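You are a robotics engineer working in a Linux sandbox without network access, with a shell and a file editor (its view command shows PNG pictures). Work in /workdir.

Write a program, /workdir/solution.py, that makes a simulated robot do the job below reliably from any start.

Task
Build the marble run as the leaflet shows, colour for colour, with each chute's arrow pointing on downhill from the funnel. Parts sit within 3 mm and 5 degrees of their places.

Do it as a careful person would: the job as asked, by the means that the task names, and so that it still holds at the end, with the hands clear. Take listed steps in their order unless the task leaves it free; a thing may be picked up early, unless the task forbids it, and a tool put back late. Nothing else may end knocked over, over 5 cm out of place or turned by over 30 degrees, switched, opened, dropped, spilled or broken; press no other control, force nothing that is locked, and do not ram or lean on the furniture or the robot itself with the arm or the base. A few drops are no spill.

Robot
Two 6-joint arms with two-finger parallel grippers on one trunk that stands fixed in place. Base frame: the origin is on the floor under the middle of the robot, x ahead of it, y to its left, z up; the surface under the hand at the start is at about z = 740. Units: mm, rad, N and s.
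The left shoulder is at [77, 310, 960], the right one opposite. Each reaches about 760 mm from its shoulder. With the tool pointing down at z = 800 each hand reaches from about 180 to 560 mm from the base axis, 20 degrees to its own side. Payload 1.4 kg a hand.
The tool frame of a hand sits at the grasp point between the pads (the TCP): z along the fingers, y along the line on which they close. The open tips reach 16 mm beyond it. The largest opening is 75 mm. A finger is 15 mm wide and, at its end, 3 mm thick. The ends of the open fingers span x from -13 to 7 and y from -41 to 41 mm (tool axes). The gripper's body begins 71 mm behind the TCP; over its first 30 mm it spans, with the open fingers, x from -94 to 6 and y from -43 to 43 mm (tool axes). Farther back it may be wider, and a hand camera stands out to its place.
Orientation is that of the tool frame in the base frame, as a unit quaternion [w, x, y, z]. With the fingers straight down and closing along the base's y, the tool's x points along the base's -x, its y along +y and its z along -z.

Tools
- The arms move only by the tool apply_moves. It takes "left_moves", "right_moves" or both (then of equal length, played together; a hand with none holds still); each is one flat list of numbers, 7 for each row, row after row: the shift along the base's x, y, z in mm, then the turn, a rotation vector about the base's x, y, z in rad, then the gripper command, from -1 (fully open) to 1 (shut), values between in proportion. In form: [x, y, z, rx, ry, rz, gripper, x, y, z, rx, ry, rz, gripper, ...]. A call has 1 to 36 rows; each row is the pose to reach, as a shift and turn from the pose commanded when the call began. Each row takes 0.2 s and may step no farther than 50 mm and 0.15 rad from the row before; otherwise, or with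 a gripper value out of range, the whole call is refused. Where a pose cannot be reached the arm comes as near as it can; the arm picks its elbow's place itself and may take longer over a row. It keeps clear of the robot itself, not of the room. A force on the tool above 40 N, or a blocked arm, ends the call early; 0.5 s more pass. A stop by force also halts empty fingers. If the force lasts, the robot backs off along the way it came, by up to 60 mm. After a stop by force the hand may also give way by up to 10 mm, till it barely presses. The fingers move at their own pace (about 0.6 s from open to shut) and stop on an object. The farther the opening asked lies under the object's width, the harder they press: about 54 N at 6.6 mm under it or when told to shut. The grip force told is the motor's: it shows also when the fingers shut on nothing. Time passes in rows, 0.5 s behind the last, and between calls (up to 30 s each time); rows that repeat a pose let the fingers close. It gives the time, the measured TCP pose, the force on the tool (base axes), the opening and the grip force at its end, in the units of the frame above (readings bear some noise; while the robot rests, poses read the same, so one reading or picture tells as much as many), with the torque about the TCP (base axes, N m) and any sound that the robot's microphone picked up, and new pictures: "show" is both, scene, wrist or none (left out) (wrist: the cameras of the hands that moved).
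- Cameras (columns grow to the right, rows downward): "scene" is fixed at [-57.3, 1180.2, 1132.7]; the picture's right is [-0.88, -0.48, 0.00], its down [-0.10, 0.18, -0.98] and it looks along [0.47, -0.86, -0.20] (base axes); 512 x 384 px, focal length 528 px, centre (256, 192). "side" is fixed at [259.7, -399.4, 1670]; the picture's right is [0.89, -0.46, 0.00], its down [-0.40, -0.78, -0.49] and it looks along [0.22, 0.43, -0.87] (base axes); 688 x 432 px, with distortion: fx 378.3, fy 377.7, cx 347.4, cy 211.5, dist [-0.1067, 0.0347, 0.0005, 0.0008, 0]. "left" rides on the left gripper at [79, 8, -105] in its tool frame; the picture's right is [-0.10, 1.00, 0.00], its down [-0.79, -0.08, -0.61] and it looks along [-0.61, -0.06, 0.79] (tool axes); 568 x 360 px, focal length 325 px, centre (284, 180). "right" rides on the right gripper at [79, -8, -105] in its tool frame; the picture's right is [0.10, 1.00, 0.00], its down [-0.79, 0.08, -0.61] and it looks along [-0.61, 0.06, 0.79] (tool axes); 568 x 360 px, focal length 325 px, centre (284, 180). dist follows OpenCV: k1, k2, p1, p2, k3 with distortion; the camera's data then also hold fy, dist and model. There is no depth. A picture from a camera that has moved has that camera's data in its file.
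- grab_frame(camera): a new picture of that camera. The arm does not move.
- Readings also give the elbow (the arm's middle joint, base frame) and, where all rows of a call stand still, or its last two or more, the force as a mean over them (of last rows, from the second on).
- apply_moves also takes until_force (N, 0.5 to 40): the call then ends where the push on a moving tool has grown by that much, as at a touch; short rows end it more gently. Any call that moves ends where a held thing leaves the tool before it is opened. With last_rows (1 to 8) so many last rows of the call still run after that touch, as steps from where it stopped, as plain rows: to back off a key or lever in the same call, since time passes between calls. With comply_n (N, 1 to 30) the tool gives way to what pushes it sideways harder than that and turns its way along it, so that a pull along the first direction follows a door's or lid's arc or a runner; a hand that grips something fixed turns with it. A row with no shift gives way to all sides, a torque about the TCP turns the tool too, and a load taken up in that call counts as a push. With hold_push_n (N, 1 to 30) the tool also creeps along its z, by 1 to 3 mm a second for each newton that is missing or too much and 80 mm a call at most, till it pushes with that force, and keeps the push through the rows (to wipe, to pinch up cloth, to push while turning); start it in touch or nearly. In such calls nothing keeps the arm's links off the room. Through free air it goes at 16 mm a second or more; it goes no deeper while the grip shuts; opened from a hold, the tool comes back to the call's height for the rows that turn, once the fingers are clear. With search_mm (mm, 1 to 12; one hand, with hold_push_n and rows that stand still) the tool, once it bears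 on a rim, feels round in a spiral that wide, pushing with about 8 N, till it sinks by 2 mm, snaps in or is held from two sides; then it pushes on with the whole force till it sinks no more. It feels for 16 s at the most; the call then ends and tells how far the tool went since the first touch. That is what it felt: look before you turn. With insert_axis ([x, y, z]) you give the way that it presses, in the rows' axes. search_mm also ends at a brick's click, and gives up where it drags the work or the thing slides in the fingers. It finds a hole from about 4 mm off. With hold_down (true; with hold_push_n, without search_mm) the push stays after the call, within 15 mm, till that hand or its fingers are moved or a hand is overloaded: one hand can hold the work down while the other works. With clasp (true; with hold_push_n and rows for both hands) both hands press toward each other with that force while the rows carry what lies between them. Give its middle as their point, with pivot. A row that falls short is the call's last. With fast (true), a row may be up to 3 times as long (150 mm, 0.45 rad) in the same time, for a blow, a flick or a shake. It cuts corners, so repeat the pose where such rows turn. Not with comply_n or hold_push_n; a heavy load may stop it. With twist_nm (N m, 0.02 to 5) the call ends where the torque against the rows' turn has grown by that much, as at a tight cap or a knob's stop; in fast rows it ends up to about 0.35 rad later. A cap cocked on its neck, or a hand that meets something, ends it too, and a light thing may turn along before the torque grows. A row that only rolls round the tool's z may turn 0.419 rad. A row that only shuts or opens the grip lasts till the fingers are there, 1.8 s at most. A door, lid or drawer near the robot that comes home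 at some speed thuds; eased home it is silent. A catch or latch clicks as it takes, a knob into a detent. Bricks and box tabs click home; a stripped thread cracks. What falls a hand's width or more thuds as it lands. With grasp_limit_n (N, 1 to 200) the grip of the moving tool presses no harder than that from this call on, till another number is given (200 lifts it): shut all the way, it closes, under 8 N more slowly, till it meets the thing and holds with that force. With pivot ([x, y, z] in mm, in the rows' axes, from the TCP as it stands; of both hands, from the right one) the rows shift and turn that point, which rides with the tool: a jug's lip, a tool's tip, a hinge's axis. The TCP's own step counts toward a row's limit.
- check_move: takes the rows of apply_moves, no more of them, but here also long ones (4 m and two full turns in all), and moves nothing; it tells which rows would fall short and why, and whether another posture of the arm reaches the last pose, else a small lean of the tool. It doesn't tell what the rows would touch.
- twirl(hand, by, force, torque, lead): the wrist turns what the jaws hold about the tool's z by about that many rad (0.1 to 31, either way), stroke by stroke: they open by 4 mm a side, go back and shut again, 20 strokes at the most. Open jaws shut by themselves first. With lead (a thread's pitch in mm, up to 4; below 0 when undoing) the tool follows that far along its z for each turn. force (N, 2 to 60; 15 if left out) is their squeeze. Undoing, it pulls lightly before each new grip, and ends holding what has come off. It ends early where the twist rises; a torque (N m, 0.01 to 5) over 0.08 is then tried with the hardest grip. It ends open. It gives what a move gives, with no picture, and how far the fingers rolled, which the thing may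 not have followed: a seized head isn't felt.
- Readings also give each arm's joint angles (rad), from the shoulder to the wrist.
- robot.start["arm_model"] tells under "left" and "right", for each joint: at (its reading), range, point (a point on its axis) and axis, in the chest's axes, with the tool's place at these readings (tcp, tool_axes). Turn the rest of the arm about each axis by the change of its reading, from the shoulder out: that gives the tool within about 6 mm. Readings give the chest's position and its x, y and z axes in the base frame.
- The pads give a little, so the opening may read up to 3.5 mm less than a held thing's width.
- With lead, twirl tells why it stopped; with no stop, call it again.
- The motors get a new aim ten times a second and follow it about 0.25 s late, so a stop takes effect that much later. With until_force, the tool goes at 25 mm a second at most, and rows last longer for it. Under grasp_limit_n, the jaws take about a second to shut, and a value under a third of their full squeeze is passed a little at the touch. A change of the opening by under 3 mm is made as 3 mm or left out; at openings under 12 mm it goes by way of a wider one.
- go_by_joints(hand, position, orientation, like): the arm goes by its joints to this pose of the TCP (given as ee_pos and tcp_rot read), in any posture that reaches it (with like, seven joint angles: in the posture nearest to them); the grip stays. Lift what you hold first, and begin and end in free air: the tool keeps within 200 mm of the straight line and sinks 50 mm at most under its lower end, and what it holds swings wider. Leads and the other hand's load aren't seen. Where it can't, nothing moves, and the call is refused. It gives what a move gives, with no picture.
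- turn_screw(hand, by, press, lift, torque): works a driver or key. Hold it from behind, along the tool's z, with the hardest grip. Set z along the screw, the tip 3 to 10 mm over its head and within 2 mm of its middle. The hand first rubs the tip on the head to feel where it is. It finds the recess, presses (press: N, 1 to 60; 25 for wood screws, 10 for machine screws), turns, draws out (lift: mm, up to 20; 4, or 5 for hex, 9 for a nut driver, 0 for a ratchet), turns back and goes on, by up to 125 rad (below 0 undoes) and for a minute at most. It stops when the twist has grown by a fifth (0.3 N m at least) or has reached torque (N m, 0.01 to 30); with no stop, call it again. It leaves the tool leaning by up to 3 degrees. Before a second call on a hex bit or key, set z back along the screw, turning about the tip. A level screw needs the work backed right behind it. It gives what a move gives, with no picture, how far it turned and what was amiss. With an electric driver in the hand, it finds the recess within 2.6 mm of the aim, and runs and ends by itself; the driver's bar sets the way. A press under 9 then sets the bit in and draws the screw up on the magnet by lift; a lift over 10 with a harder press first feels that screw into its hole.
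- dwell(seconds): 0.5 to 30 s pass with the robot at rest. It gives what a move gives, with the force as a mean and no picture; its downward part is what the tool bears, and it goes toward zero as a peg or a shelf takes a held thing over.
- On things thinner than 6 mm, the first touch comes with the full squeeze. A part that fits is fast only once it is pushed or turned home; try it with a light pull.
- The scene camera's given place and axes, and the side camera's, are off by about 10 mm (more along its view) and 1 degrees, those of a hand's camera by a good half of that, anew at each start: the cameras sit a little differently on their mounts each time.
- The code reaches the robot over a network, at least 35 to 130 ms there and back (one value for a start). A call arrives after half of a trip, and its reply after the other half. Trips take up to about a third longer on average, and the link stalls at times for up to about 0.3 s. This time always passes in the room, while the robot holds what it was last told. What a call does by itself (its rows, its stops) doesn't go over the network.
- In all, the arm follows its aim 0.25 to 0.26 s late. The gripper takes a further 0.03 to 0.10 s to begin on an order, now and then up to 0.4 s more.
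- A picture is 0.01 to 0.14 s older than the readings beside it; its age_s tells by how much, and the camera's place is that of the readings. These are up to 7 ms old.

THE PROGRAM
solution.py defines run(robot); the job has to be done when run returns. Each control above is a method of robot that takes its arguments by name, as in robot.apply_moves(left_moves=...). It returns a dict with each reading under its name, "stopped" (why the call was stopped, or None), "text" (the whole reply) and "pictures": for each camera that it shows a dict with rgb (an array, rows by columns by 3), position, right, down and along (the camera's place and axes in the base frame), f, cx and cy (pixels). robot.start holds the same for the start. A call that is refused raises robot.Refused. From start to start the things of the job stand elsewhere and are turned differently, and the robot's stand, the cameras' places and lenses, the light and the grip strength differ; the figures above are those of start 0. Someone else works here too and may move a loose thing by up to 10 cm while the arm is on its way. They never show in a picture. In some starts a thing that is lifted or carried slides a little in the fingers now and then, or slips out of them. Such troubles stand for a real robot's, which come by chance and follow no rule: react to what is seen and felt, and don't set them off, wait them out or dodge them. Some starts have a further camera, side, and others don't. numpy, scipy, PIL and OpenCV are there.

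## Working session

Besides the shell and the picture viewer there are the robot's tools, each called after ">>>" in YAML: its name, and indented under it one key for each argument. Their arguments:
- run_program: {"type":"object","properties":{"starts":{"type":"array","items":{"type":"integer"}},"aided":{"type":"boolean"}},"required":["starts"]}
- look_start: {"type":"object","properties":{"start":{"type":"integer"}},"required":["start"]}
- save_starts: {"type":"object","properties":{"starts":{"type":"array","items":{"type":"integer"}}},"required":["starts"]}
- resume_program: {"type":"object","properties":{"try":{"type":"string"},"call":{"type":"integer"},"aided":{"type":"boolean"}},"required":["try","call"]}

Start 0 reads:
time: 0.0
left_ee_pos: [273.7, 449.3, 991.3]
left_tcp_rot: [-0.004, -0.003, 1.0, 0.004]
left_wrist_force: [0.5, 0.0, 0.0]
left_ft_torque: [0.02, -0.01, 0.01]
left_finger_gap: 75.0
left_grasp_force: 0.0
left_joint angles: [-0.518, 0.101, 0.0, 1.677, 1.367, 1.583, -0.513]
left_elbow: [101.0, 323.1, 1222.8]
right_ee_pos: [348.0, -186.1, 955.7]
right_tcp_rot: [0.003, -0.002, 1.0, 0.006]
right_wrist_force: [-0.3, -0.9, 0.4]
right_ft_torque: [0.01, -0.01, 0.01]
right_finger_gap: 75.0
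right_grasp_force: 0.1
right_joint angles: [0.326, 0.297, 0.0, 1.578, 1.257, 1.56, 0.323]
right_elbow: [151.8, -268.9, 1211.8]
chest position: [-0.0, -0.2, 959.9]
chest axes: [[1.0, 0.0, 0.0], [0.0, 1.0, 0.0], [0.0, 0.0, 1.0]]
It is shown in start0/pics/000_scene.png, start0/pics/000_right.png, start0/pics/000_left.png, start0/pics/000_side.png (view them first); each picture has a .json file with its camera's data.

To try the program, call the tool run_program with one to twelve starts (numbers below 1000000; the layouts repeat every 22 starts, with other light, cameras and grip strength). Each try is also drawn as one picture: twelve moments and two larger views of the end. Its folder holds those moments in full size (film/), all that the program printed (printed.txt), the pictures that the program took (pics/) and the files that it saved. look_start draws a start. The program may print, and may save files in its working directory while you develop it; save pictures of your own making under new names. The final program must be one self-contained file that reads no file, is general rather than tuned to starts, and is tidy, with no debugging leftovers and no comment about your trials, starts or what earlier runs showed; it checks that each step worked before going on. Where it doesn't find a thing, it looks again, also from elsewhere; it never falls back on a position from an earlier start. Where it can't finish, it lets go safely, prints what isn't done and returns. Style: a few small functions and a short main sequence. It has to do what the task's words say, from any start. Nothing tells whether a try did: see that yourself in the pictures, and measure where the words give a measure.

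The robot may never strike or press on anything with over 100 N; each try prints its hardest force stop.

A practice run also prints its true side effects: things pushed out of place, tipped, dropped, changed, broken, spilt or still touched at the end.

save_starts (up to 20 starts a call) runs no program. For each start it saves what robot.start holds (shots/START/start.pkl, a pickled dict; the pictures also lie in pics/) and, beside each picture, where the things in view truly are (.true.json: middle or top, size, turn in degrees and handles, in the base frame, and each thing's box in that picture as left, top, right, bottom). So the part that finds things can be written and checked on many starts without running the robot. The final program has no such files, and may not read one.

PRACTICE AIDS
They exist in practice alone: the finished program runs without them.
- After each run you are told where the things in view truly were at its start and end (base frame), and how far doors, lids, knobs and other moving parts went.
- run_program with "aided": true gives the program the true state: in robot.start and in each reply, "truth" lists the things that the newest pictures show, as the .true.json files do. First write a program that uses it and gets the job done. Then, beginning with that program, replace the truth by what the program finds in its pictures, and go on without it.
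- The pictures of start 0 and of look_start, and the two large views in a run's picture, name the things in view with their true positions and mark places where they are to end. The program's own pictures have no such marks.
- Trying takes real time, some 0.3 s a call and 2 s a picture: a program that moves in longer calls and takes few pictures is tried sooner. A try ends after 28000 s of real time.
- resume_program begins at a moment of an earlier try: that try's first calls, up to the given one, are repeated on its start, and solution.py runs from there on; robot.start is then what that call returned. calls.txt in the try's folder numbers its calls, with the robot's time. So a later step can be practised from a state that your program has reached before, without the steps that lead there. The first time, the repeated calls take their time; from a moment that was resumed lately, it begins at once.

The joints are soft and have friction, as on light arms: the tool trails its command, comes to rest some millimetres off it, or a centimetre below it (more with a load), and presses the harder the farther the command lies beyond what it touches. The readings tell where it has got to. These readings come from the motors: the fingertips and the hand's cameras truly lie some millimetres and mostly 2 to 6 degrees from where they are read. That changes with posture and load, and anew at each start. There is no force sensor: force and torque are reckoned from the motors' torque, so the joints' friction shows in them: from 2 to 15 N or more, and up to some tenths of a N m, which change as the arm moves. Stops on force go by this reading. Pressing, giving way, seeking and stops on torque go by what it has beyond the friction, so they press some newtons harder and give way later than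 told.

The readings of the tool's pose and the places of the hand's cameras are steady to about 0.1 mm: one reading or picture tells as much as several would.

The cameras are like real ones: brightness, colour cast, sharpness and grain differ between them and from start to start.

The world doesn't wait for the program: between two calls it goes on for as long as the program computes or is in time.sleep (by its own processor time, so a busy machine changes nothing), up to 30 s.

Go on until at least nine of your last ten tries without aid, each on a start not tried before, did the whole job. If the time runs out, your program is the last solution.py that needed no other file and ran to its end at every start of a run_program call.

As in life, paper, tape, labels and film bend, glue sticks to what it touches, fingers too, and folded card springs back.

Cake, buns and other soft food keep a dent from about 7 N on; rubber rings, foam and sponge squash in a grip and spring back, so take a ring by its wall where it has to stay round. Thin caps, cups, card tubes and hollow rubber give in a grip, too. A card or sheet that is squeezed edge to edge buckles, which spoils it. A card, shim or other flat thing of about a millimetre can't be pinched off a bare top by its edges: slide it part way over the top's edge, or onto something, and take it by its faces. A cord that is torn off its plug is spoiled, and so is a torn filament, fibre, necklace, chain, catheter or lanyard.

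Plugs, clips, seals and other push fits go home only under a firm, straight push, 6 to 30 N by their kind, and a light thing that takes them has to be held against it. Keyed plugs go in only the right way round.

```bash
cd /workdir; ls -laR . | head -50; cat start0/pics/*.json; nproc; free -g; python3 -c "import cv2, scipy, numpy; print(cv2.__version__, scipy.__version__, numpy.__version__)"; python3 --version
```

```text
.:
total 16
drwxr-xr-x  4 agent agent 4096 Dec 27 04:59 .
drwxr-xr-x 22 root  root  4096 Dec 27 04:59 ..
drwxr-xr-x  2 agent agent 4096 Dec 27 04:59 pics
drwxr-xr-x  3 agent agent 4096 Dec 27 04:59 start0

./pics:
total 8
drwxr-xr-x 2 agent agent 4096 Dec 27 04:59 .
drwxr-xr-x 4 agent agent 4096 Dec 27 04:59 ..

./start0:
total 12
drwxr-xr-x 3 agent agent 4096 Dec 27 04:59 .
drwxr-xr-x 4 agent agent 4096 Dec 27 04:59 ..
drwxr-xr-x 2 agent agent 4096 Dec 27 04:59 pics

./start0/pics:
total 1348
drwxr-xr-x 2 agent agent   4096 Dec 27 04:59 .
drwxr-xr-x 3 agent agent   4096 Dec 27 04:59 ..
-rw-r--r-- 1 agent agent    197 Jan  1  1970 000_left.json
-rw-r--r-- 1 agent agent 314551 Jan  1  1970 000_left.png
-rw-r--r-- 1 agent agent    194 Jan  1  1970 000_right.json
-rw-r--r-- 1 agent agent 280734 Jan  1  1970 000_right.png
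-rw-r--r-- 1 agent agent    198 Jan  1  1970 000_scene.json
-rw-r--r-- 1 agent agent 296762 Jan  1  1970 000_scene.png
-rw-r--r-- 1 agent agent    271 Jan  1  1970 000_side.json
-rw-r--r-- 1 agent agent 455375 Jan  1  1970 000_side.png
{"position": [194.9, 455.2, 1096.7], "right": [0.0901, 0.9959, 0.0091], "down": [0.7937, -0.0774, 0.6034], "along": [0.6016, -0.0471, -0.7974], "f": 324.8, "cx": 284.0, "cy": 180.0, "age_s": 0.095}{"position": [267.8, -195.7, 1059.5], "right": [-0.1013, 0.9948, 0.0125], "down": [0.7837, 0.072, 0.617], "along": [0.6129, 0.0723, -0.787], "f": 324.8, "cx": 284.0, "cy": 180.0, "age_s": 0.089}{"position": [-57.3, 1180.2, 1132.7], "right": [-0.8753, -0.4837, 0.0], "down": [-0.0971, 0.1757, -0.9797], "along": [0.4738, -0.8575, -0.2007], "f": 527.5, "cx": 256.0, "cy": 192.0, "age_s": 0.102}{"position": [259.7, -399.4, 1670.0], "right": [0.89, -0.4559, 0.0], "down": [-0.398, -0.7769, -0.4878], "along": [0.2224, 0.4342, -0.8729], "f": 378.3, "cx": 347.4, "cy": 211.5, "fy": 377.7, "dist": [-0.1067, 0.0347, 0.0005, 0.0008, 0], "model": "radial", "age_s": 0.07}2
               total        used        free      shared  buff/cache   available
Mem:               3           0           3           0           0           3
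Swap:              0           0           0
4.12.0 1.16.1 2.3.5
Python 3.13.15
```

View /workdir/start0/pics/000_scene.png

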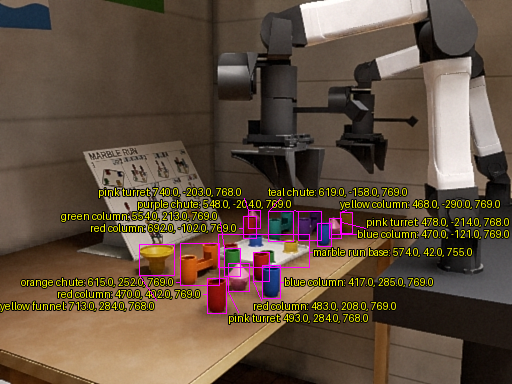

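View /workdir/start0/pics/000_right.png

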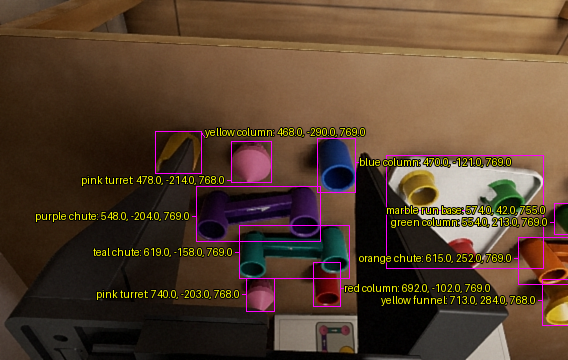

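View /workdir/start0/pics/000_left.png

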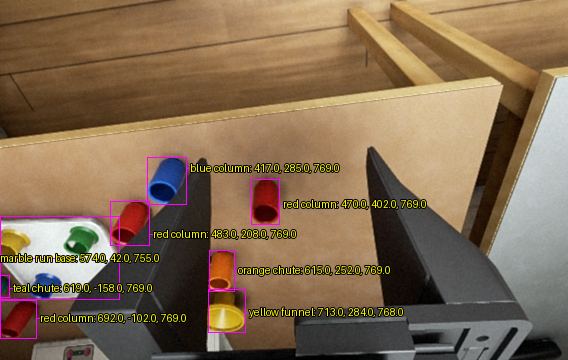

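View /workdir/start0/pics/000_side.png

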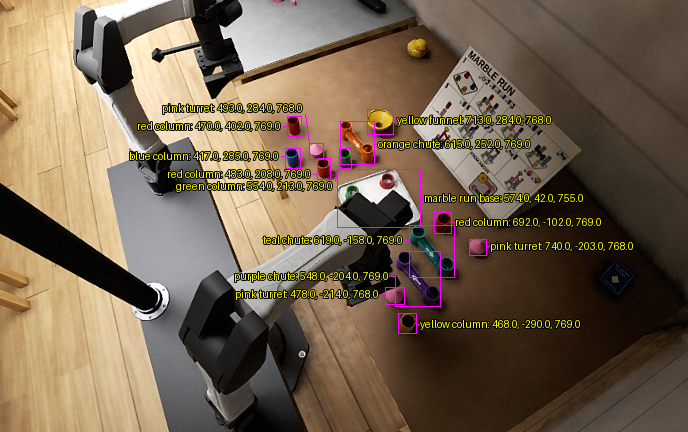

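>>> save_starts:
  starts: [0,1,2,3,4,5,6,7,8,9,10,11,12,13,14,15,16,17,18,19]

```text
shots/0: start.pkl, pics/000_scene.true.json, pics/000_right.true.json, pics/000_left.true.json, pics/000_side.true.json
shots/1: start.pkl, pics/000_scene.true.json, pics/000_right.true.json, pics/000_left.true.json, pics/000_side.true.json
shots/2: start.pkl, pics/000_scene.true.json, pics/000_right.true.json, pics/000_left.true.json, pics/000_side.true.json
shots/3: start.pkl, pics/000_scene.true.json, pics/000_right.true.json, pics/000_left.true.json, pics/000_side.true.json
shots/4: start.pkl, pics/000_scene.true.json, pics/000_right.true.json, pics/000_left.true.json, pics/000_side.true.json
shots/5: start.pkl, pics/000_scene.true.json, pics/000_right.true.json, pics/000_left.true.json, pics/000_side.true.json
shots/6: start.pkl, pics/000_scene.true.json, pics/000_right.true.json, pics/000_left.true.json, pics/000_side.true.json
shots/7: start.pkl, pics/000_scene.true.json, pics/000_right.true.json, pics/000_left.true.json, pics/000_side.true.json
shots/8: start.pkl, pics/000_scene.true.json, pics/000_right.true.json, pics/000_left.true.json, pics/000_side.true.json
shots/9: start.pkl, pics/000_scene.true.json, pics/000_right.true.json, pics/000_left.true.json, pics/000_side.true.json
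shots/10: start.pkl, pics/000_scene.true.json, pics/000_right.true.json, pics/000_left.true.json, pics/000_side.true.json
shots/11: start.pkl, pics/000_scene.true.json, pics/000_right.true.json, pics/000_left.true.json, pics/000_side.true.json
shots/12: start.pkl, pics/000_scene.true.json, pics/000_right.true.json, pics/000_left.true.json, pics/000_side.true.json
shots/13: start.pkl, pics/000_scene.true.json, pics/000_right.true.json, pics/000_left.true.json, pics/000_side.true.json
shots/14: start.pkl, pics/000_scene.true.json, pics/000_right.true.json, pics/000_left.true.json, pics/000_side.true.json
shots/15: start.pkl, pics/000_scene.true.json, pics/000_right.true.json, pics/000_left.true.json, pics/000_side.true.json
shots/16: start.pkl, pics/000_scene.true.json, pics/000_right.true.json, pics/000_left.true.json, pics/000_side.true.json
shots/17: start.pkl, pics/000_scene.true.json, pics/000_right.true.json, pics/000_left.true.json, pics/000_side.true.json
shots/18: start.pkl, pics/000_scene.true.json, pics/000_right.true.json, pics/000_left.true.json, pics/000_side.true.json
shots/19: start.pkl, pics/000_scene.true.json, pics/000_right.true.json, pics/000_left.true.json, pics/000_side.true.json
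```

```bash
cd /workdir; ls -R shots | head -40; cat shots/0/pics/*side*.true.json
```

```text
shots:
0
1
10
11
12
13
14
15
16
17
18
19
2
3
4
5
6
7
8
9

shots/0:
pics
start.pkl

shots/0/pics:
000_left.json
000_left.png
000_left.true.json
000_right.json
000_right.png
000_right.true.json
000_scene.json
000_scene.png
000_scene.true.json
000_side.json
000_side.png
000_side.true.json

{"time_s": 0.0, "things": [{"name": "marble run base", "centre": [574.0, 42.0, 755.0], "size": [190.0, 190.0, 30.0], "yaw": -95.0, "tilt": 0, "foot_top_z": [740.0, 770.0], "box": [337, 169, 420, 227]}, {"name": "red column", "centre": [483.0, 208.0, 769.0], "size": [35.0, 35.0, 58.0], "yaw": -56.0, "tilt": 0, "foot_top_z": [740.0, 798.0], "box": [317, 158, 330, 179]}, {"name": "red column", "centre": [692.0, -102.0, 769.0], "size": [35.0, 35.0, 58.0], "yaw": -77.0, "tilt": 0, "foot_top_z": [740.0, 798.0], "box": [434, 212, 451, 233]}, {"name": "red column", "centre": [470.0, 402.0, 769.0], "size": [35.0, 35.0, 58.0], "yaw": -125.0, "tilt": 0, "foot_top_z": [740.0, 798.0], "box": [287, 116, 301, 136]}, {"name": "blue column", "centre": [470.0, -121.0, 769.0], "size": [35.0, 35.0, 58.0], "yaw": -103.0, "tilt": 0, "foot_top_z": [740.0, 798.0]}, {"name": "blue column", "centre": [417.0, 285.0, 769.0], "size": [35.0, 35.0, 58.0], "yaw": -98.0, "tilt": 0, "foot_top_z": [740.0, 798.0], "box": [285, 148, 300, 168]}, {"name": "yellow column", "centre": [468.0, -290.0, 769.0], "size": [35.0, 35.0, 58.0], "yaw": -98.0, "tilt": 0, "foot_top_z": [740.0, 798.0], "box": [398, 313, 416, 333]}, {"name": "green column", "centre": [554.0, 213.0, 769.0], "size": [35.0, 35.0, 58.0], "yaw": -90.0, "tilt": 0, "foot_top_z": [740.0, 798.0], "box": [339, 148, 351, 168]}, {"name": "orange chute", "centre": [615.0, 252.0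, 769.0], "size": [145.0, 35.0, 58.0], "yaw": -82.0, "tilt": 0, "foot_top_z": [740.0, 798.0], "box": [340, 121, 374, 164]}, {"name": "purple chute", "centre": [548.0, -204.0, 769.0], "size": [145.0, 35.0, 58.0], "yaw": 96.0, "tilt": 0, "foot_top_z": [740.0, 798.0], "box": [395, 251, 440, 306]}, {"name": "teal chute", "centre": [619.0, -158.0, 769.0], "size": [145.0, 35.0, 58.0], "yaw": -82.0, "tilt": 0, "foot_top_z": [740.0, 798.0], "box": [409, 225, 454, 277]}, {"name": "yellow funnel", "centre": [713.0, 284.0, 768.0], "size": [78.0, 78.0, 57.0], "yaw": -110.0, "tilt": 0, "foot_top_z": [740.0, 797.0], "box": [367, 109, 393, 134]}, {"name": "pink turret", "centre": [478.0, -214.0, 768.0], "size": [44.0, 44.0, 56.0], "yaw": -77.0, "tilt": 0, "foot_top_z": [740.0, 796.0], "box": [385, 287, 404, 304]}, {"name": "pink turret", "centre": [493.0, 284.0, 768.0], "size": [44.0, 44.0, 56.0], "yaw": -65.0, "tilt": 0, "foot_top_z": [740.0, 796.0], "box": [309, 143, 323, 159]}, {"name": "pink turret", "centre": [740.0, -203.0, 768.0], "size": [44.0, 44.0, 56.0], "yaw": -61.0, "tilt": 0, "foot_top_z": [740.0, 796.0], "box": [469, 239, 486, 255]}]}
```

>>> save_starts:
  starts: [20,21,22,23,24,25,26,27,28,29,30,31,32,33,34,35,36,37,38,39]

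```text
shots/20: start.pkl, pics/000_scene.true.json, pics/000_right.true.json, pics/000_left.true.json, pics/000_side.true.json
shots/21: start.pkl, pics/000_scene.true.json, pics/000_right.true.json, pics/000_left.true.json, pics/000_side.true.json
shots/22: start.pkl, pics/000_scene.true.json, pics/000_right.true.json, pics/000_left.true.json, pics/000_side.true.json
shots/23: start.pkl, pics/000_scene.true.json, pics/000_right.true.json, pics/000_left.true.json, pics/000_side.true.json
shots/24: start.pkl, pics/000_scene.true.json, pics/000_right.true.json, pics/000_left.true.json, pics/000_side.true.json
shots/25: start.pkl, pics/000_scene.true.json, pics/000_right.true.json, pics/000_left.true.json, pics/000_side.true.json
shots/26: start.pkl, pics/000_scene.true.json, pics/000_right.true.json, pics/000_left.true.json, pics/000_side.true.json
shots/27: start.pkl, pics/000_scene.true.json, pics/000_right.true.json, pics/000_left.true.json, pics/000_side.true.json
shots/28: start.pkl, pics/000_scene.true.json, pics/000_right.true.json, pics/000_left.true.json, pics/000_side.true.json
shots/29: start.pkl, pics/000_scene.true.json, pics/000_right.true.json, pics/000_left.true.json, pics/000_side.true.json
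shots/30: start.pkl, pics/000_scene.true.json, pics/000_right.true.json, pics/000_left.true.json, pics/000_side.true.json
shots/31: start.pkl, pics/000_scene.true.json, pics/000_right.true.json, pics/000_left.true.json, pics/000_side.true.json
shots/32: start.pkl, pics/000_scene.true.json, pics/000_right.true.json, pics/000_left.true.json, pics/000_side.true.json
shots/33: start.pkl, pics/000_scene.true.json, pics/000_right.true.json, pics/000_left.true.json, pics/000_side.true.json
shots/34: start.pkl, pics/000_scene.true.json, pics/000_right.true.json, pics/000_left.true.json, pics/000_side.true.json
shots/35: start.pkl, pics/000_scene.true.json, pics/000_right.true.json, pics/000_left.true.json, pics/000_side.true.json
shots/36: start.pkl, pics/000_scene.true.json, pics/000_right.true.json, pics/000_left.true.json, pics/000_side.true.json
shots/37: start.pkl, pics/000_scene.true.json, pics/000_right.true.json, pics/000_left.true.json, pics/000_side.true.json
shots/38: start.pkl, pics/000_scene.true.json, pics/000_right.true.json, pics/000_left.true.json, pics/000_side.true.json
shots/39: start.pkl, pics/000_scene.true.json, pics/000_right.true.json, pics/000_left.true.json, pics/000_side.true.json
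```

```bash
cd /workdir; python3 -c "
import pickle, json, numpy as np
s=pickle.load(open('shots/0/start.pkl','rb'))
def show(d,ind=0):
    for k,v in d.items():
        if isinstance(v,dict):
            print(' '*ind,k); show(v,ind+2)
        elif isinstance(v,np.ndarray): print(' '*ind,k,v.shape,v.dtype)
        else: print(' '*ind,k,v)
show(s)
"
```

```text
 stopped None
 text time: 0.0
left_ee_pos: [273.7, 449.3, 991.3]
left_tcp_rot: [-0.004, -0.003, 1.0, 0.004]
left_wrist_force: [0.5, 0.0, 0.0]
left_ft_torque: [0.02, -0.01, 0.01]
left_finger_gap: 75.0
left_grasp_force: 0.0
left_joint angles: [-0.518, 0.101, 0.0, 1.677, 1.367, 1.583, -0.513]
left_elbow: [101.0, 323.1, 1222.8]
right_ee_pos: [348.0, -186.1, 955.7]
right_tcp_rot: [0.003, -0.002, 1.0, 0.006]
right_wrist_force: [-0.3, -0.9, 0.4]
right_ft_torque: [0.01, -0.01, 0.01]
right_finger_gap: 75.0
right_grasp_force: 0.1
right_joint angles: [0.326, 0.297, 0.0, 1.578, 1.257, 1.56, 0.323]
right_elbow: [151.8, -268.9, 1211.8]
chest position: [-0.0, -0.2, 959.9]
chest axes: [[1.0, 0.0, 0.0], [0.0, 1.0, 0.0], [0.0, 0.0, 1.0]]
 time 0.0
 left_ee_pos [273.7, 449.3, 991.3]
 left_tcp_rot [-0.004, -0.003, 1.0, 0.004]
 left_wrist_force [0.5, 0.0, 0.0]
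 left_ft_torque [0.02, -0.01, 0.01]
 left_finger_gap 75.0
 left_grasp_force 0.0
 left_joint angles [-0.518, 0.101, 0.0, 1.677, 1.367, 1.583, -0.513]
 left_elbow [101.0, 323.1, 1222.8]
 right_ee_pos [348.0, -186.1, 955.7]
 right_tcp_rot [0.003, -0.002, 1.0, 0.006]
 right_wrist_force [-0.3, -0.9, 0.4]
 right_ft_torque [0.01, -0.01, 0.01]
 right_finger_gap 75.0
 right_grasp_force 0.1
 right_joint angles [0.326, 0.297, 0.0, 1.578, 1.257, 1.56, 0.323]
 right_elbow [151.8, -268.9, 1211.8]
 chest position [-0.0, -0.2, 959.9]
 chest axes [[1.0, 0.0, 0.0], [0.0, 1.0, 0.0], [0.0, 0.0, 1.0]]
 pictures
   scene
     position (3,) float64
     right (3,) float64
     down (3,) float64
     along (3,) float64
     f 527.5
     cx 256.0
     cy 192.0
     age_s 0.102
     rgb (384, 512, 3) uint8
   right
     position (3,) float64
     right (3,) float64
     down (3,) float64
     along (3,) float64
     f 324.8
     cx 284.0
     cy 180.0
     age_s 0.089
     rgb (360, 568, 3) uint8
   left
     position (3,) float64
     right (3,) float64
     down (3,) float64
     along (3,) float64
     f 324.8
     cx 284.0
     cy 180.0
     age_s 0.095
     rgb (360, 568, 3) uint8
   side
     position (3,) float64
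     right (3,) float64
     down (3,) float64
     along (3,) float64
     f 378.3
     cx 347.4
     cy 211.5
     fy 377.7
     dist (5,) float64
     model radial
     age_s 0.07
     rgb (432, 688, 3) uint8
 arm_model
   left
     at [-0.51889, 0.10123, 0.0, 1.67691, 1.36729, 1.58371, -0.51278]
     range [[-2.58309, 3.01942], [-1.53589, 2.05949], [0.0, 0.0], [0.03491, 3.05433], [-1.53589, 1.53589], [0.03491, 3.10669], [-2.05949, 2.05949]]
     point [[60.0, 300.0, -40.9], [77.4, 309.9, 0.0], [77.4, 309.9, 0.0], [100.5, 323.1, 262.7], [319.5, 448.1, 271.0], [353.5, 467.6, 196.8], [318.9, 448.4, 161.7]]
     axis [[0.0, 0.0, -1.0], [-0.4959, 0.8684, 0.0], [0.0, 0.0, 0.0], [-0.4959, 0.8684, 0.0], [-0.4959, 0.8684, 0.0], [0.8684, 0.4959, -0.0037], [0.0096, -0.0093, 0.9999]]
     slides [False, False, False, False, False, False, False]
     tcp [273.6, 449.3, 31.1]
     tool_axes [[-0.9999, -0.0061, 0.0095], [-0.006, 0.9999, 0.0094], [-0.0096, 0.0093, -0.9999]]
   right
     at [0.32585, 0.2974, 0.0, 1.5783, 1.25699, 1.56067, 0.32306]
     range [[-2.58309, 3.01942], [-1.53589, 2.05949], [0.0, 0.0], [0.03491, 3.05433], [-1.53589, 1.53589], [0.03491, 3.10669], [-2.05949, 2.05949]]
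     point [[60.0, -300.0, -40.9], [78.9, -293.6, 0.0], [78.9, -293.6, 0.0], [152.3, -268.8, 252.4], [390.7, -188.2, 236.1], [428.8, -175.4, 162.4], [391.5, -187.6, 126.8]]
     axis [[0.0, 0.0, 1.0], [-0.3201, 0.9474, 0.0], [0.0, 0.0, 0.0], [-0.3201, 0.9474, 0.0], [-0.3201, 0.9474, 0.0], [-0.9474, -0.32, -0.0089], [0.0052, 0.0124, -0.9999]]
     slides [False, False, False, False, False, False, False]
     tcp [348.2, -186.1, -4.4]
     tool_axes [[-1.0, -0.0027, -0.0053], [-0.0028, 0.9999, 0.0124], [0.0052, 0.0124, -0.9999]]
```

```bash
cd /workdir; mkdir -p dev tmp; cat > dev/ov.py <<'E'
import pickle, json, numpy as np, glob, cv2
for i in range(24):
    s=pickle.load(open(f'shots/{i}/start.pkl','rb'))
    th={}
    for f in glob.glob(f'shots/{i}/pics/*.true.json'):
        for t in json.load(open(f))['things']:
            th[(t['name'],tuple(t['centre']))]=t
    print('==',i,list(s['pictures']), s['left_ee_pos'], s['right_ee_pos'], len(th))
    print('; '.join(f"{t['name']} {[int(c) for c in t['centre']]} {int(t['yaw'])}" for k,t in sorted(th.items())))
E
python3 dev/ov.py
```

```text
== 0 ['scene', 'right', 'left', 'side'] [273.7, 449.3, 991.3] [348.0, -186.1, 955.7] 15
blue column [417, 285, 769] -98; blue column [470, -121, 769] -103; green column [554, 213, 769] -90; marble run base [574, 42, 755] -95; orange chute [615, 252, 769] -82; pink turret [478, -214, 768] -77; pink turret [493, 284, 768] -65; pink turret [740, -203, 768] -61; purple chute [548, -204, 769] 96; red column [470, 402, 769] -125; red column [483, 208, 769] -56; red column [692, -102, 769] -77; teal chute [619, -158, 769] -82; yellow column [468, -290, 769] -98; yellow funnel [713, 284, 768] -110
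== 1 ['scene', 'right', 'left', 'side'] [348.6, 492.9, 957.6] [359.4, -167.6, 955.1] 15
blue column [421, -101, 769] -92; blue column [465, 286, 769] -95; green column [521, 218, 769] -110; marble run base [603, 48, 755] -114; orange chute [609, 301, 769] -85; pink turret [456, -238, 768] -73; pink turret [541, 281, 768] -86; pink turret [733, -198, 768] -93; purple chute [533, -220, 769] 93; red column [425, 99, 769] -64; red column [486, 360, 769] -85; red column [737, -120, 769] -89; teal chute [628, -184, 769] -95; yellow column [489, -332, 769] -76; yellow funnel [730, 249, 768] -73
== 2 ['scene', 'right', 'left', 'side'] [333.9, 517.1, 955.7] [322.6, -530.2, 957.1] 15
blue column [435, -33, 769] -84; blue column [467, 295, 769] -60; green column [495, 223, 769] -94; marble run base [609, 53, 755] -110; orange chute [603, 276, 769] -96; pink turret [414, -136, 768] -96; pink turret [417, 204, 768] -78; pink turret [747, -218, 768] -120; purple chute [517, -174, 769] 90; red column [435, 122, 769] -104; red column [450, 395, 769] -114; red column [689, -108, 769] -60; teal chute [581, -213, 769] -86; yellow column [456, -271, 769] -71; yellow funnel [694, 280, 768] -102
== 3 ['scene', 'right', 'left', 'side'] [268.8, 452.5, 953.6] [254.3, -474.9, 991.2] 15
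blue column [476, 289, 769] -106; blue column [499, -85, 769] -78; green column [544, 223, 769] -101; marble run base [571, 51, 755] -91; orange chute [612, 307, 769] -99; pink turret [406, -162, 768] -94; pink turret [540, 290, 768] -90; pink turret [701, -218, 768] -92; purple chute [534, -196, 769] 84; red column [484, 225, 769] -100; red column [539, 400, 769] -111; red column [723, 21, 769] -65; teal chute [600, -210, 769] -87; yellow column [515, -310, 769] -68; yellow funnel [723, 270, 768] -76
== 4 ['scene', 'right', 'left', 'side'] [335.9, 508.7, 957.1] [360.8, -162.4, 956.2] 15
blue column [413, 320, 769] -89; blue column [462, -115, 769] -82; green column [550, 204, 769] -82; marble run base [569, 44, 755] -79; orange chute [605, 328, 769] -87; pink turret [465, -183, 768] -73; pink turret [535, 320, 768] -66; pink turret [724, -227, 768] -60; purple chute [539, -180, 769] 88; red column [452, 227, 769] -123; red column [494, 396, 769] -77; red column [602, -103, 769] -88; teal chute [618, -225, 769] -92; yellow column [478, -271, 769] -68; yellow funnel [685, 271, 768] -96
== 5 ['scene', 'right', 'left', 'side'] [357.2, 480.6, 954.1] [315.8, -237.5, 954.8] 15
blue column [414, -55, 769] -85; blue column [454, 284, 769] -115; green column [500, 152, 769] -76; marble run base [592, -7, 755] -94; orange chute [616, 219, 769] -98; pink turret [445, -242, 768] -64; pink turret [501, 219, 768] -81; pink turret [683, -248, 768] -75; purple chute [533, -231, 769] 83; red column [421, 116, 769] -84; red column [517, 318, 769] -105; red column [684, -181, 769] -117; teal chute [609, -198, 769] -92; yellow column [409, -307, 769] -94; yellow funnel [709, 202, 768] -71
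== 6 ['scene', 'right', 'left', 'side'] [270.5, 453.0, 978.5] [347.0, -188.3, 955.2] 15
blue column [415, 319, 769] -76; blue column [446, -25, 769] -61; green column [457, 150, 769] -80; marble run base [626, 50, 755] -110; orange chute [615, 269, 769] -94; pink turret [424, -162, 768] -104; pink turret [553, 232, 768] -89; pink turret [772, -194, 768] -64; purple chute [536, -206, 769] 103; red column [462, 239, 769] -88; red column [475, 378, 769] -91; red column [749, -110, 769] -80; teal chute [619, -173, 769] -80; yellow column [424, -265, 769] -82; yellow funnel [700, 277, 768] -101
== 7 ['scene', 'right', 'left', 'side'] [266.9, 457.7, 977.0] [291.7, -161.5, 1019.2] 15
blue column [456, -100, 769] -63; blue column [473, 329, 769] -83; green column [472, 226, 769] -89; marble run base [546, 67, 755] -99; orange chute [622, 269, 769] -96; pink turret [467, -166, 768] -101; pink turret [547, 309, 768] -77; pink turret [753, -189, 768] -110; purple chute [539, -163, 769] 87; red column [406, 228, 769] -117; red column [526, 397, 769] -85; red column [692, -113, 769] -103; teal chute [614, -225, 769] -90; yellow column [436, -260, 769] -66; yellow funnel [708, 234, 768] -86
== 8 ['scene', 'right', 'left', 'side'] [333.5, 516.6, 956.0] [257.4, -467.4, 987.4] 15
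blue column [407, -39, 769] -58; blue column [439, 325, 769] -106; green column [532, 171, 769] -87; marble run base [590, 24, 755] -89; orange chute [602, 274, 769] -91; pink turret [482, -169, 768] -101; pink turret [525, 314, 768] -104; pink turret [764, -168, 768] -91; purple chute [550, -200, 769] 92; red column [472, 232, 769] -67; red column [514, 379, 769] -119; red column [750, -21, 769] -117; teal chute [617, -174, 769] -99; yellow column [403, -139, 769] -82; yellow funnel [721, 204, 768] -101
== 9 ['scene', 'right', 'left', 'side'] [332.2, 518.9, 956.8] [378.3, -195.5, 955.8] 15
blue column [463, 1, 769] -88; blue column [535, 358, 769] -72; green column [539, 232, 769] -96; marble run base [631, 60, 755] -96; orange chute [614, 265, 769] -101; pink turret [406, -86, 768] -74; pink turret [540, 290, 768] -90; pink turret [738, -221, 768] -77; purple chute [535, -205, 769] 77; red column [470, 214, 769] -69; red column [471, 356, 769] -105; red column [716, -87, 769] -82; teal chute [616, -198, 769] -85; yellow column [400, -250, 769] -74; yellow funnel [708, 256, 768] -92
== 10 ['scene', 'right', 'left', 'side'] [333.2, 517.5, 956.1] [342.8, -196.3, 955.9] 15
blue column [402, 280, 769] -107; blue column [406, 8, 769] -100; green column [533, 210, 769] -105; marble run base [580, 50, 755] -69; orange chute [617, 270, 769] -99; pink turret [418, -88, 768] -94; pink turret [542, 277, 768] -91; pink turret [704, -220, 768] -100; purple chute [548, -212, 769] 100; red column [465, 215, 769] -110; red column [525, 370, 769] -93; red column [694, -130, 769] -125; teal chute [619, -171, 769] -84; yellow column [450, -252, 769] -90; yellow funnel [718, 243, 768] -88
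== 11 ['scene', 'right', 'left', 'side'] [271.1, 451.4, 952.8] [295.7, -154.6, 1001.2] 15
blue column [409, 284, 769] -83; blue column [450, -126, 769] -118; green column [559, 213, 769] -96; marble run base [570, 57, 755] -80; orange chute [626, 288, 769] -95; pink turret [417, -190, 768] -92; pink turret [493, 287, 768] -92; pink turret [712, -224, 768] -111; purple chute [543, -212, 769] 86; red column [485, 223, 769] -74; red column [534, 356, 769] -91; red column [689, -93, 769] -119; teal chute [625, -149, 769] -88; yellow column [450, -257, 769] -64; yellow funnel [706, 225, 768] -90
== 12 ['scene', 'right', 'left', 'side'] [267.3, 454.1, 1008.3] [254.9, -470.5, 974.2] 15
blue column [404, -5, 769] -94; blue column [462, 308, 769] -87; green column [507, 218, 769] -86; marble run base [560, 50, 755] -96; orange chute [623, 291, 769] -97; pink turret [447, -131, 768] -71; pink turret [547, 287, 768] -114; pink turret [724, -181, 768] -102; purple chute [536, -174, 769] 90; red column [411, 226, 769] -94; red column [525, 365, 769] -108; red column [703, -107, 769] -115; teal chute [625, -150, 769] -96; yellow column [426, -289, 769] -78; yellow funnel [731, 162, 768] -78
== 13 ['scene', 'right', 'left', 'side'] [288.8, 426.3, 954.8] [358.4, -268.0, 955.2] 15
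blue column [410, -69, 769] -91; blue column [440, 249, 769] -91; green column [426, 107, 769] -78; marble run base [619, 19, 755] -83; orange chute [601, 261, 769] -93; pink turret [444, -280, 768] -88; pink turret [498, 207, 768] -83; pink turret [690, -277, 768] -62; purple chute [522, -253, 769] 92; red column [428, 185, 769] -92; red column [462, 304, 769] -101; red column [712, -142, 769] -120; teal chute [585, -261, 769] -90; yellow column [455, -359, 769] -120; yellow funnel [683, 231, 768] -93
== 14 ['scene', 'right', 'left', 'side'] [273.8, 447.4, 998.6] [300.3, -143.4, 1000.1] 15
blue column [409, -83, 769] -56; blue column [455, 286, 769] -120; green column [545, 225, 769] -80; marble run base [612, 59, 755] -74; orange chute [631, 300, 769] -89; pink turret [444, -211, 768] -82; pink turret [567, 322, 768] -100; pink turret [744, -203, 768] -76; purple chute [541, -185, 769] 75; red column [437, 202, 769] -121; red column [454, 358, 769] -99; red column [722, -105, 769] -118; teal chute [633, -198, 769] -90; yellow column [566, -321, 769] -60; yellow funnel [728, 284, 768] -106
== 15 ['scene', 'right', 'left', 'side'] [300.8, 391.9, 953.3] [302.8, -319.9, 954.7] 15
blue column [368, -196, 769] -74; blue column [426, 199, 769] -112; green column [413, 67, 769] -88; marble run base [531, -100, 755] -77; orange chute [564, 137, 769] -97; pink turret [376, -269, 768] -66; pink turret [461, 129, 768] -89; pink turret [656, -343, 768] -115; purple chute [507, -377, 769] 90; red column [352, 49, 769] -75; red column [561, 272, 769] -67; red column [709, -245, 769] -80; teal chute [570, -341, 769] -92; yellow column [439, -397, 769] -99; yellow funnel [661, 106, 768] -80
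== 16 ['scene', 'right', 'left', 'side'] [277.5, 443.2, 953.9] [366.6, -203.3, 955.4] 15
blue column [400, 278, 769] -91; blue column [441, -129, 769] -96; green column [555, 220, 769] -82; marble run base [563, 45, 755] -72; orange chute [615, 323, 769] -96; pink turret [447, -236, 768] -96; pink turret [539, 293, 768] -81; pink turret [687, -245, 768] -67; purple chute [540, -185, 769] 104; red column [443, 222, 769] -105; red column [482, 358, 769] -93; red column [737, -93, 769] -78; teal chute [617, -172, 769] -93; yellow column [539, -321, 769] -127; yellow funnel [707, 265, 768] -80
== 17 ['scene', 'right', 'left', 'side'] [335.9, 514.7, 955.0] [259.2, -471.7, 986.1] 15
blue column [433, -44, 769] -97; blue column [438, 327, 769] -57; green column [547, 233, 769] -98; marble run base [609, 50, 755] -109; orange chute [608, 331, 769] -96; pink turret [414, -175, 768] -71; pink turret [521, 320, 768] -117; pink turret [702, -247, 768] -70; purple chute [533, -180, 769] 101; red column [462, 233, 769] -92; red column [528, 391, 769] -82; red column [690, -129, 769] -87; teal chute [604, -185, 769] -84; yellow column [459, -250, 769] -69; yellow funnel [760, 249, 768] -86
== 18 ['scene', 'right', 'left', 'side'] [292.0, 419.2, 1000.7] [347.1, -242.3, 957.6] 15
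blue column [433, -149, 769] -126; blue column [554, 320, 769] -58; green column [552, 168, 769] -74; marble run base [604, 16, 755] -86; orange chute [625, 217, 769] -85; pink turret [414, -227, 768] -93; pink turret [508, 249, 768] -88; pink turret [665, -301, 768] -114; purple chute [537, -239, 769] 99; red column [409, 70, 769] -72; red column [431, 180, 769] -105; red column [683, -131, 769] -75; teal chute [608, -175, 769] -84; yellow column [506, -366, 769] -57; yellow funnel [731, 199, 768] -90
== 19 ['scene', 'right', 'left', 'side'] [342.1, 506.0, 957.3] [308.3, -131.0, 976.5] 15
blue column [395, 287, 769] -88; blue column [421, -97, 769] -58; green column [526, 213, 769] -89; marble run base [546, 60, 755] -80; orange chute [616, 326, 769] -97; pink turret [416, -181, 768] -118; pink turret [486, 275, 768] -64; pink turret [691, -221, 768] -116; purple chute [531, -201, 769] 91; red column [450, 360, 769] -60; red column [460, 210, 769] -80; red column [716, -130, 769] -124; teal chute [616, -149, 769] -101; yellow column [413, -297, 769] -91; yellow funnel [702, 292, 768] -89
== 20 ['scene', 'right', 'left', 'side'] [269.4, 453.5, 998.5] [315.4, -536.5, 956.8] 15
blue column [483, -94, 769] -88; blue column [488, 228, 769] -92; green column [551, 205, 769] -85; marble run base [541, 52, 755] -87; orange chute [616, 262, 769] -80; pink turret [416, -153, 768] -91; pink turret [512, 306, 768] -81; pink turret [709, -235, 768] -80; purple chute [555, -147, 769] 87; red column [435, 229, 769] -80; red column [504, 371, 769] -80; red column [706, -111, 769] -65; teal chute [630, -151, 769] -87; yellow column [469, -310, 769] -67; yellow funnel [771, 240, 768] -67
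== 21 ['scene', 'right', 'left', 'side'] [287.1, 424.1, 980.2] [326.6, -224.7, 954.8] 15
blue column [451, 203, 769] -91; blue column [456, -166, 769] -55; green column [540, 129, 769] -92; marble run base [586, -17, 755] -82; orange chute [616, 203, 769] -93; pink turret [460, -257, 768] -61; pink turret [517, 252, 768] -67; pink turret [744, -191, 768] -60; purple chute [532, -241, 769] 92; red column [413, 65, 769] -88; red column [515, 329, 769] -117; red column [731, -120, 769] -108; teal chute [607, -254, 769] -79; yellow column [478, -376, 769] -72; yellow funnel [713, 239, 768] -118
== 22 ['scene', 'right', 'left', 'side'] [272.2, 447.6, 1007.4] [344.1, -193.6, 955.5] 15
blue column [417, 285, 769] -98; blue column [470, -121, 769] -103; green column [554, 213, 769] -90; marble run base [574, 42, 755] -95; orange chute [615, 252, 769] -82; pink turret [478, -214, 768] -77; pink turret [493, 284, 768] -65; pink turret [740, -203, 768] -61; purple chute [548, -204, 769] 96; red column [470, 402, 769] -125; red column [483, 208, 769] -56; red column [692, -102, 769] -77; teal chute [619, -158, 769] -82; yellow column [468, -290, 769] -98; yellow funnel [713, 284, 768] -110
== 23 ['scene', 'right', 'left', 'side'] [280.2, 440.4, 1002.1] [338.2, -207.3, 988.1] 15
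blue column [421, -101, 769] -92; blue column [465, 286, 769] -95; green column [521, 218, 769] -110; marble run base [603, 48, 755] -114; orange chute [609, 301, 769] -85; pink turret [456, -238, 768] -73; pink turret [541, 281, 768] -86; pink turret [733, -198, 768] -93; purple chute [533, -220, 769] 93; red column [425, 99, 769] -64; red column [486, 360, 769] -85; red column [737, -120, 769] -89; teal chute [628, -184, 769] -95; yellow column [489, -332, 769] -76; yellow funnel [730, 249, 768] -73
```

```bash
cd /workdir; python3 -c "
import pickle, cv2, numpy as np
s=pickle.load(open('shots/0/start.pkl','rb'))
a=s['pictures']['side']['rgb'][30:260,380:640]
cv2.imwrite('tmp/a.png',cv2.resize(a,None,fx=5,fy=5,interpolation=cv2.INTER_CUBIC)[:,:,::-1])
a=s['pictures']['right']['rgb']
cv2.imwrite('tmp/b.png',cv2.resize(a,None,fx=2.5,fy=2.5,interpolation=cv2.INTER_CUBIC)[:,:,::-1])
"
```

```text
(no output)
```

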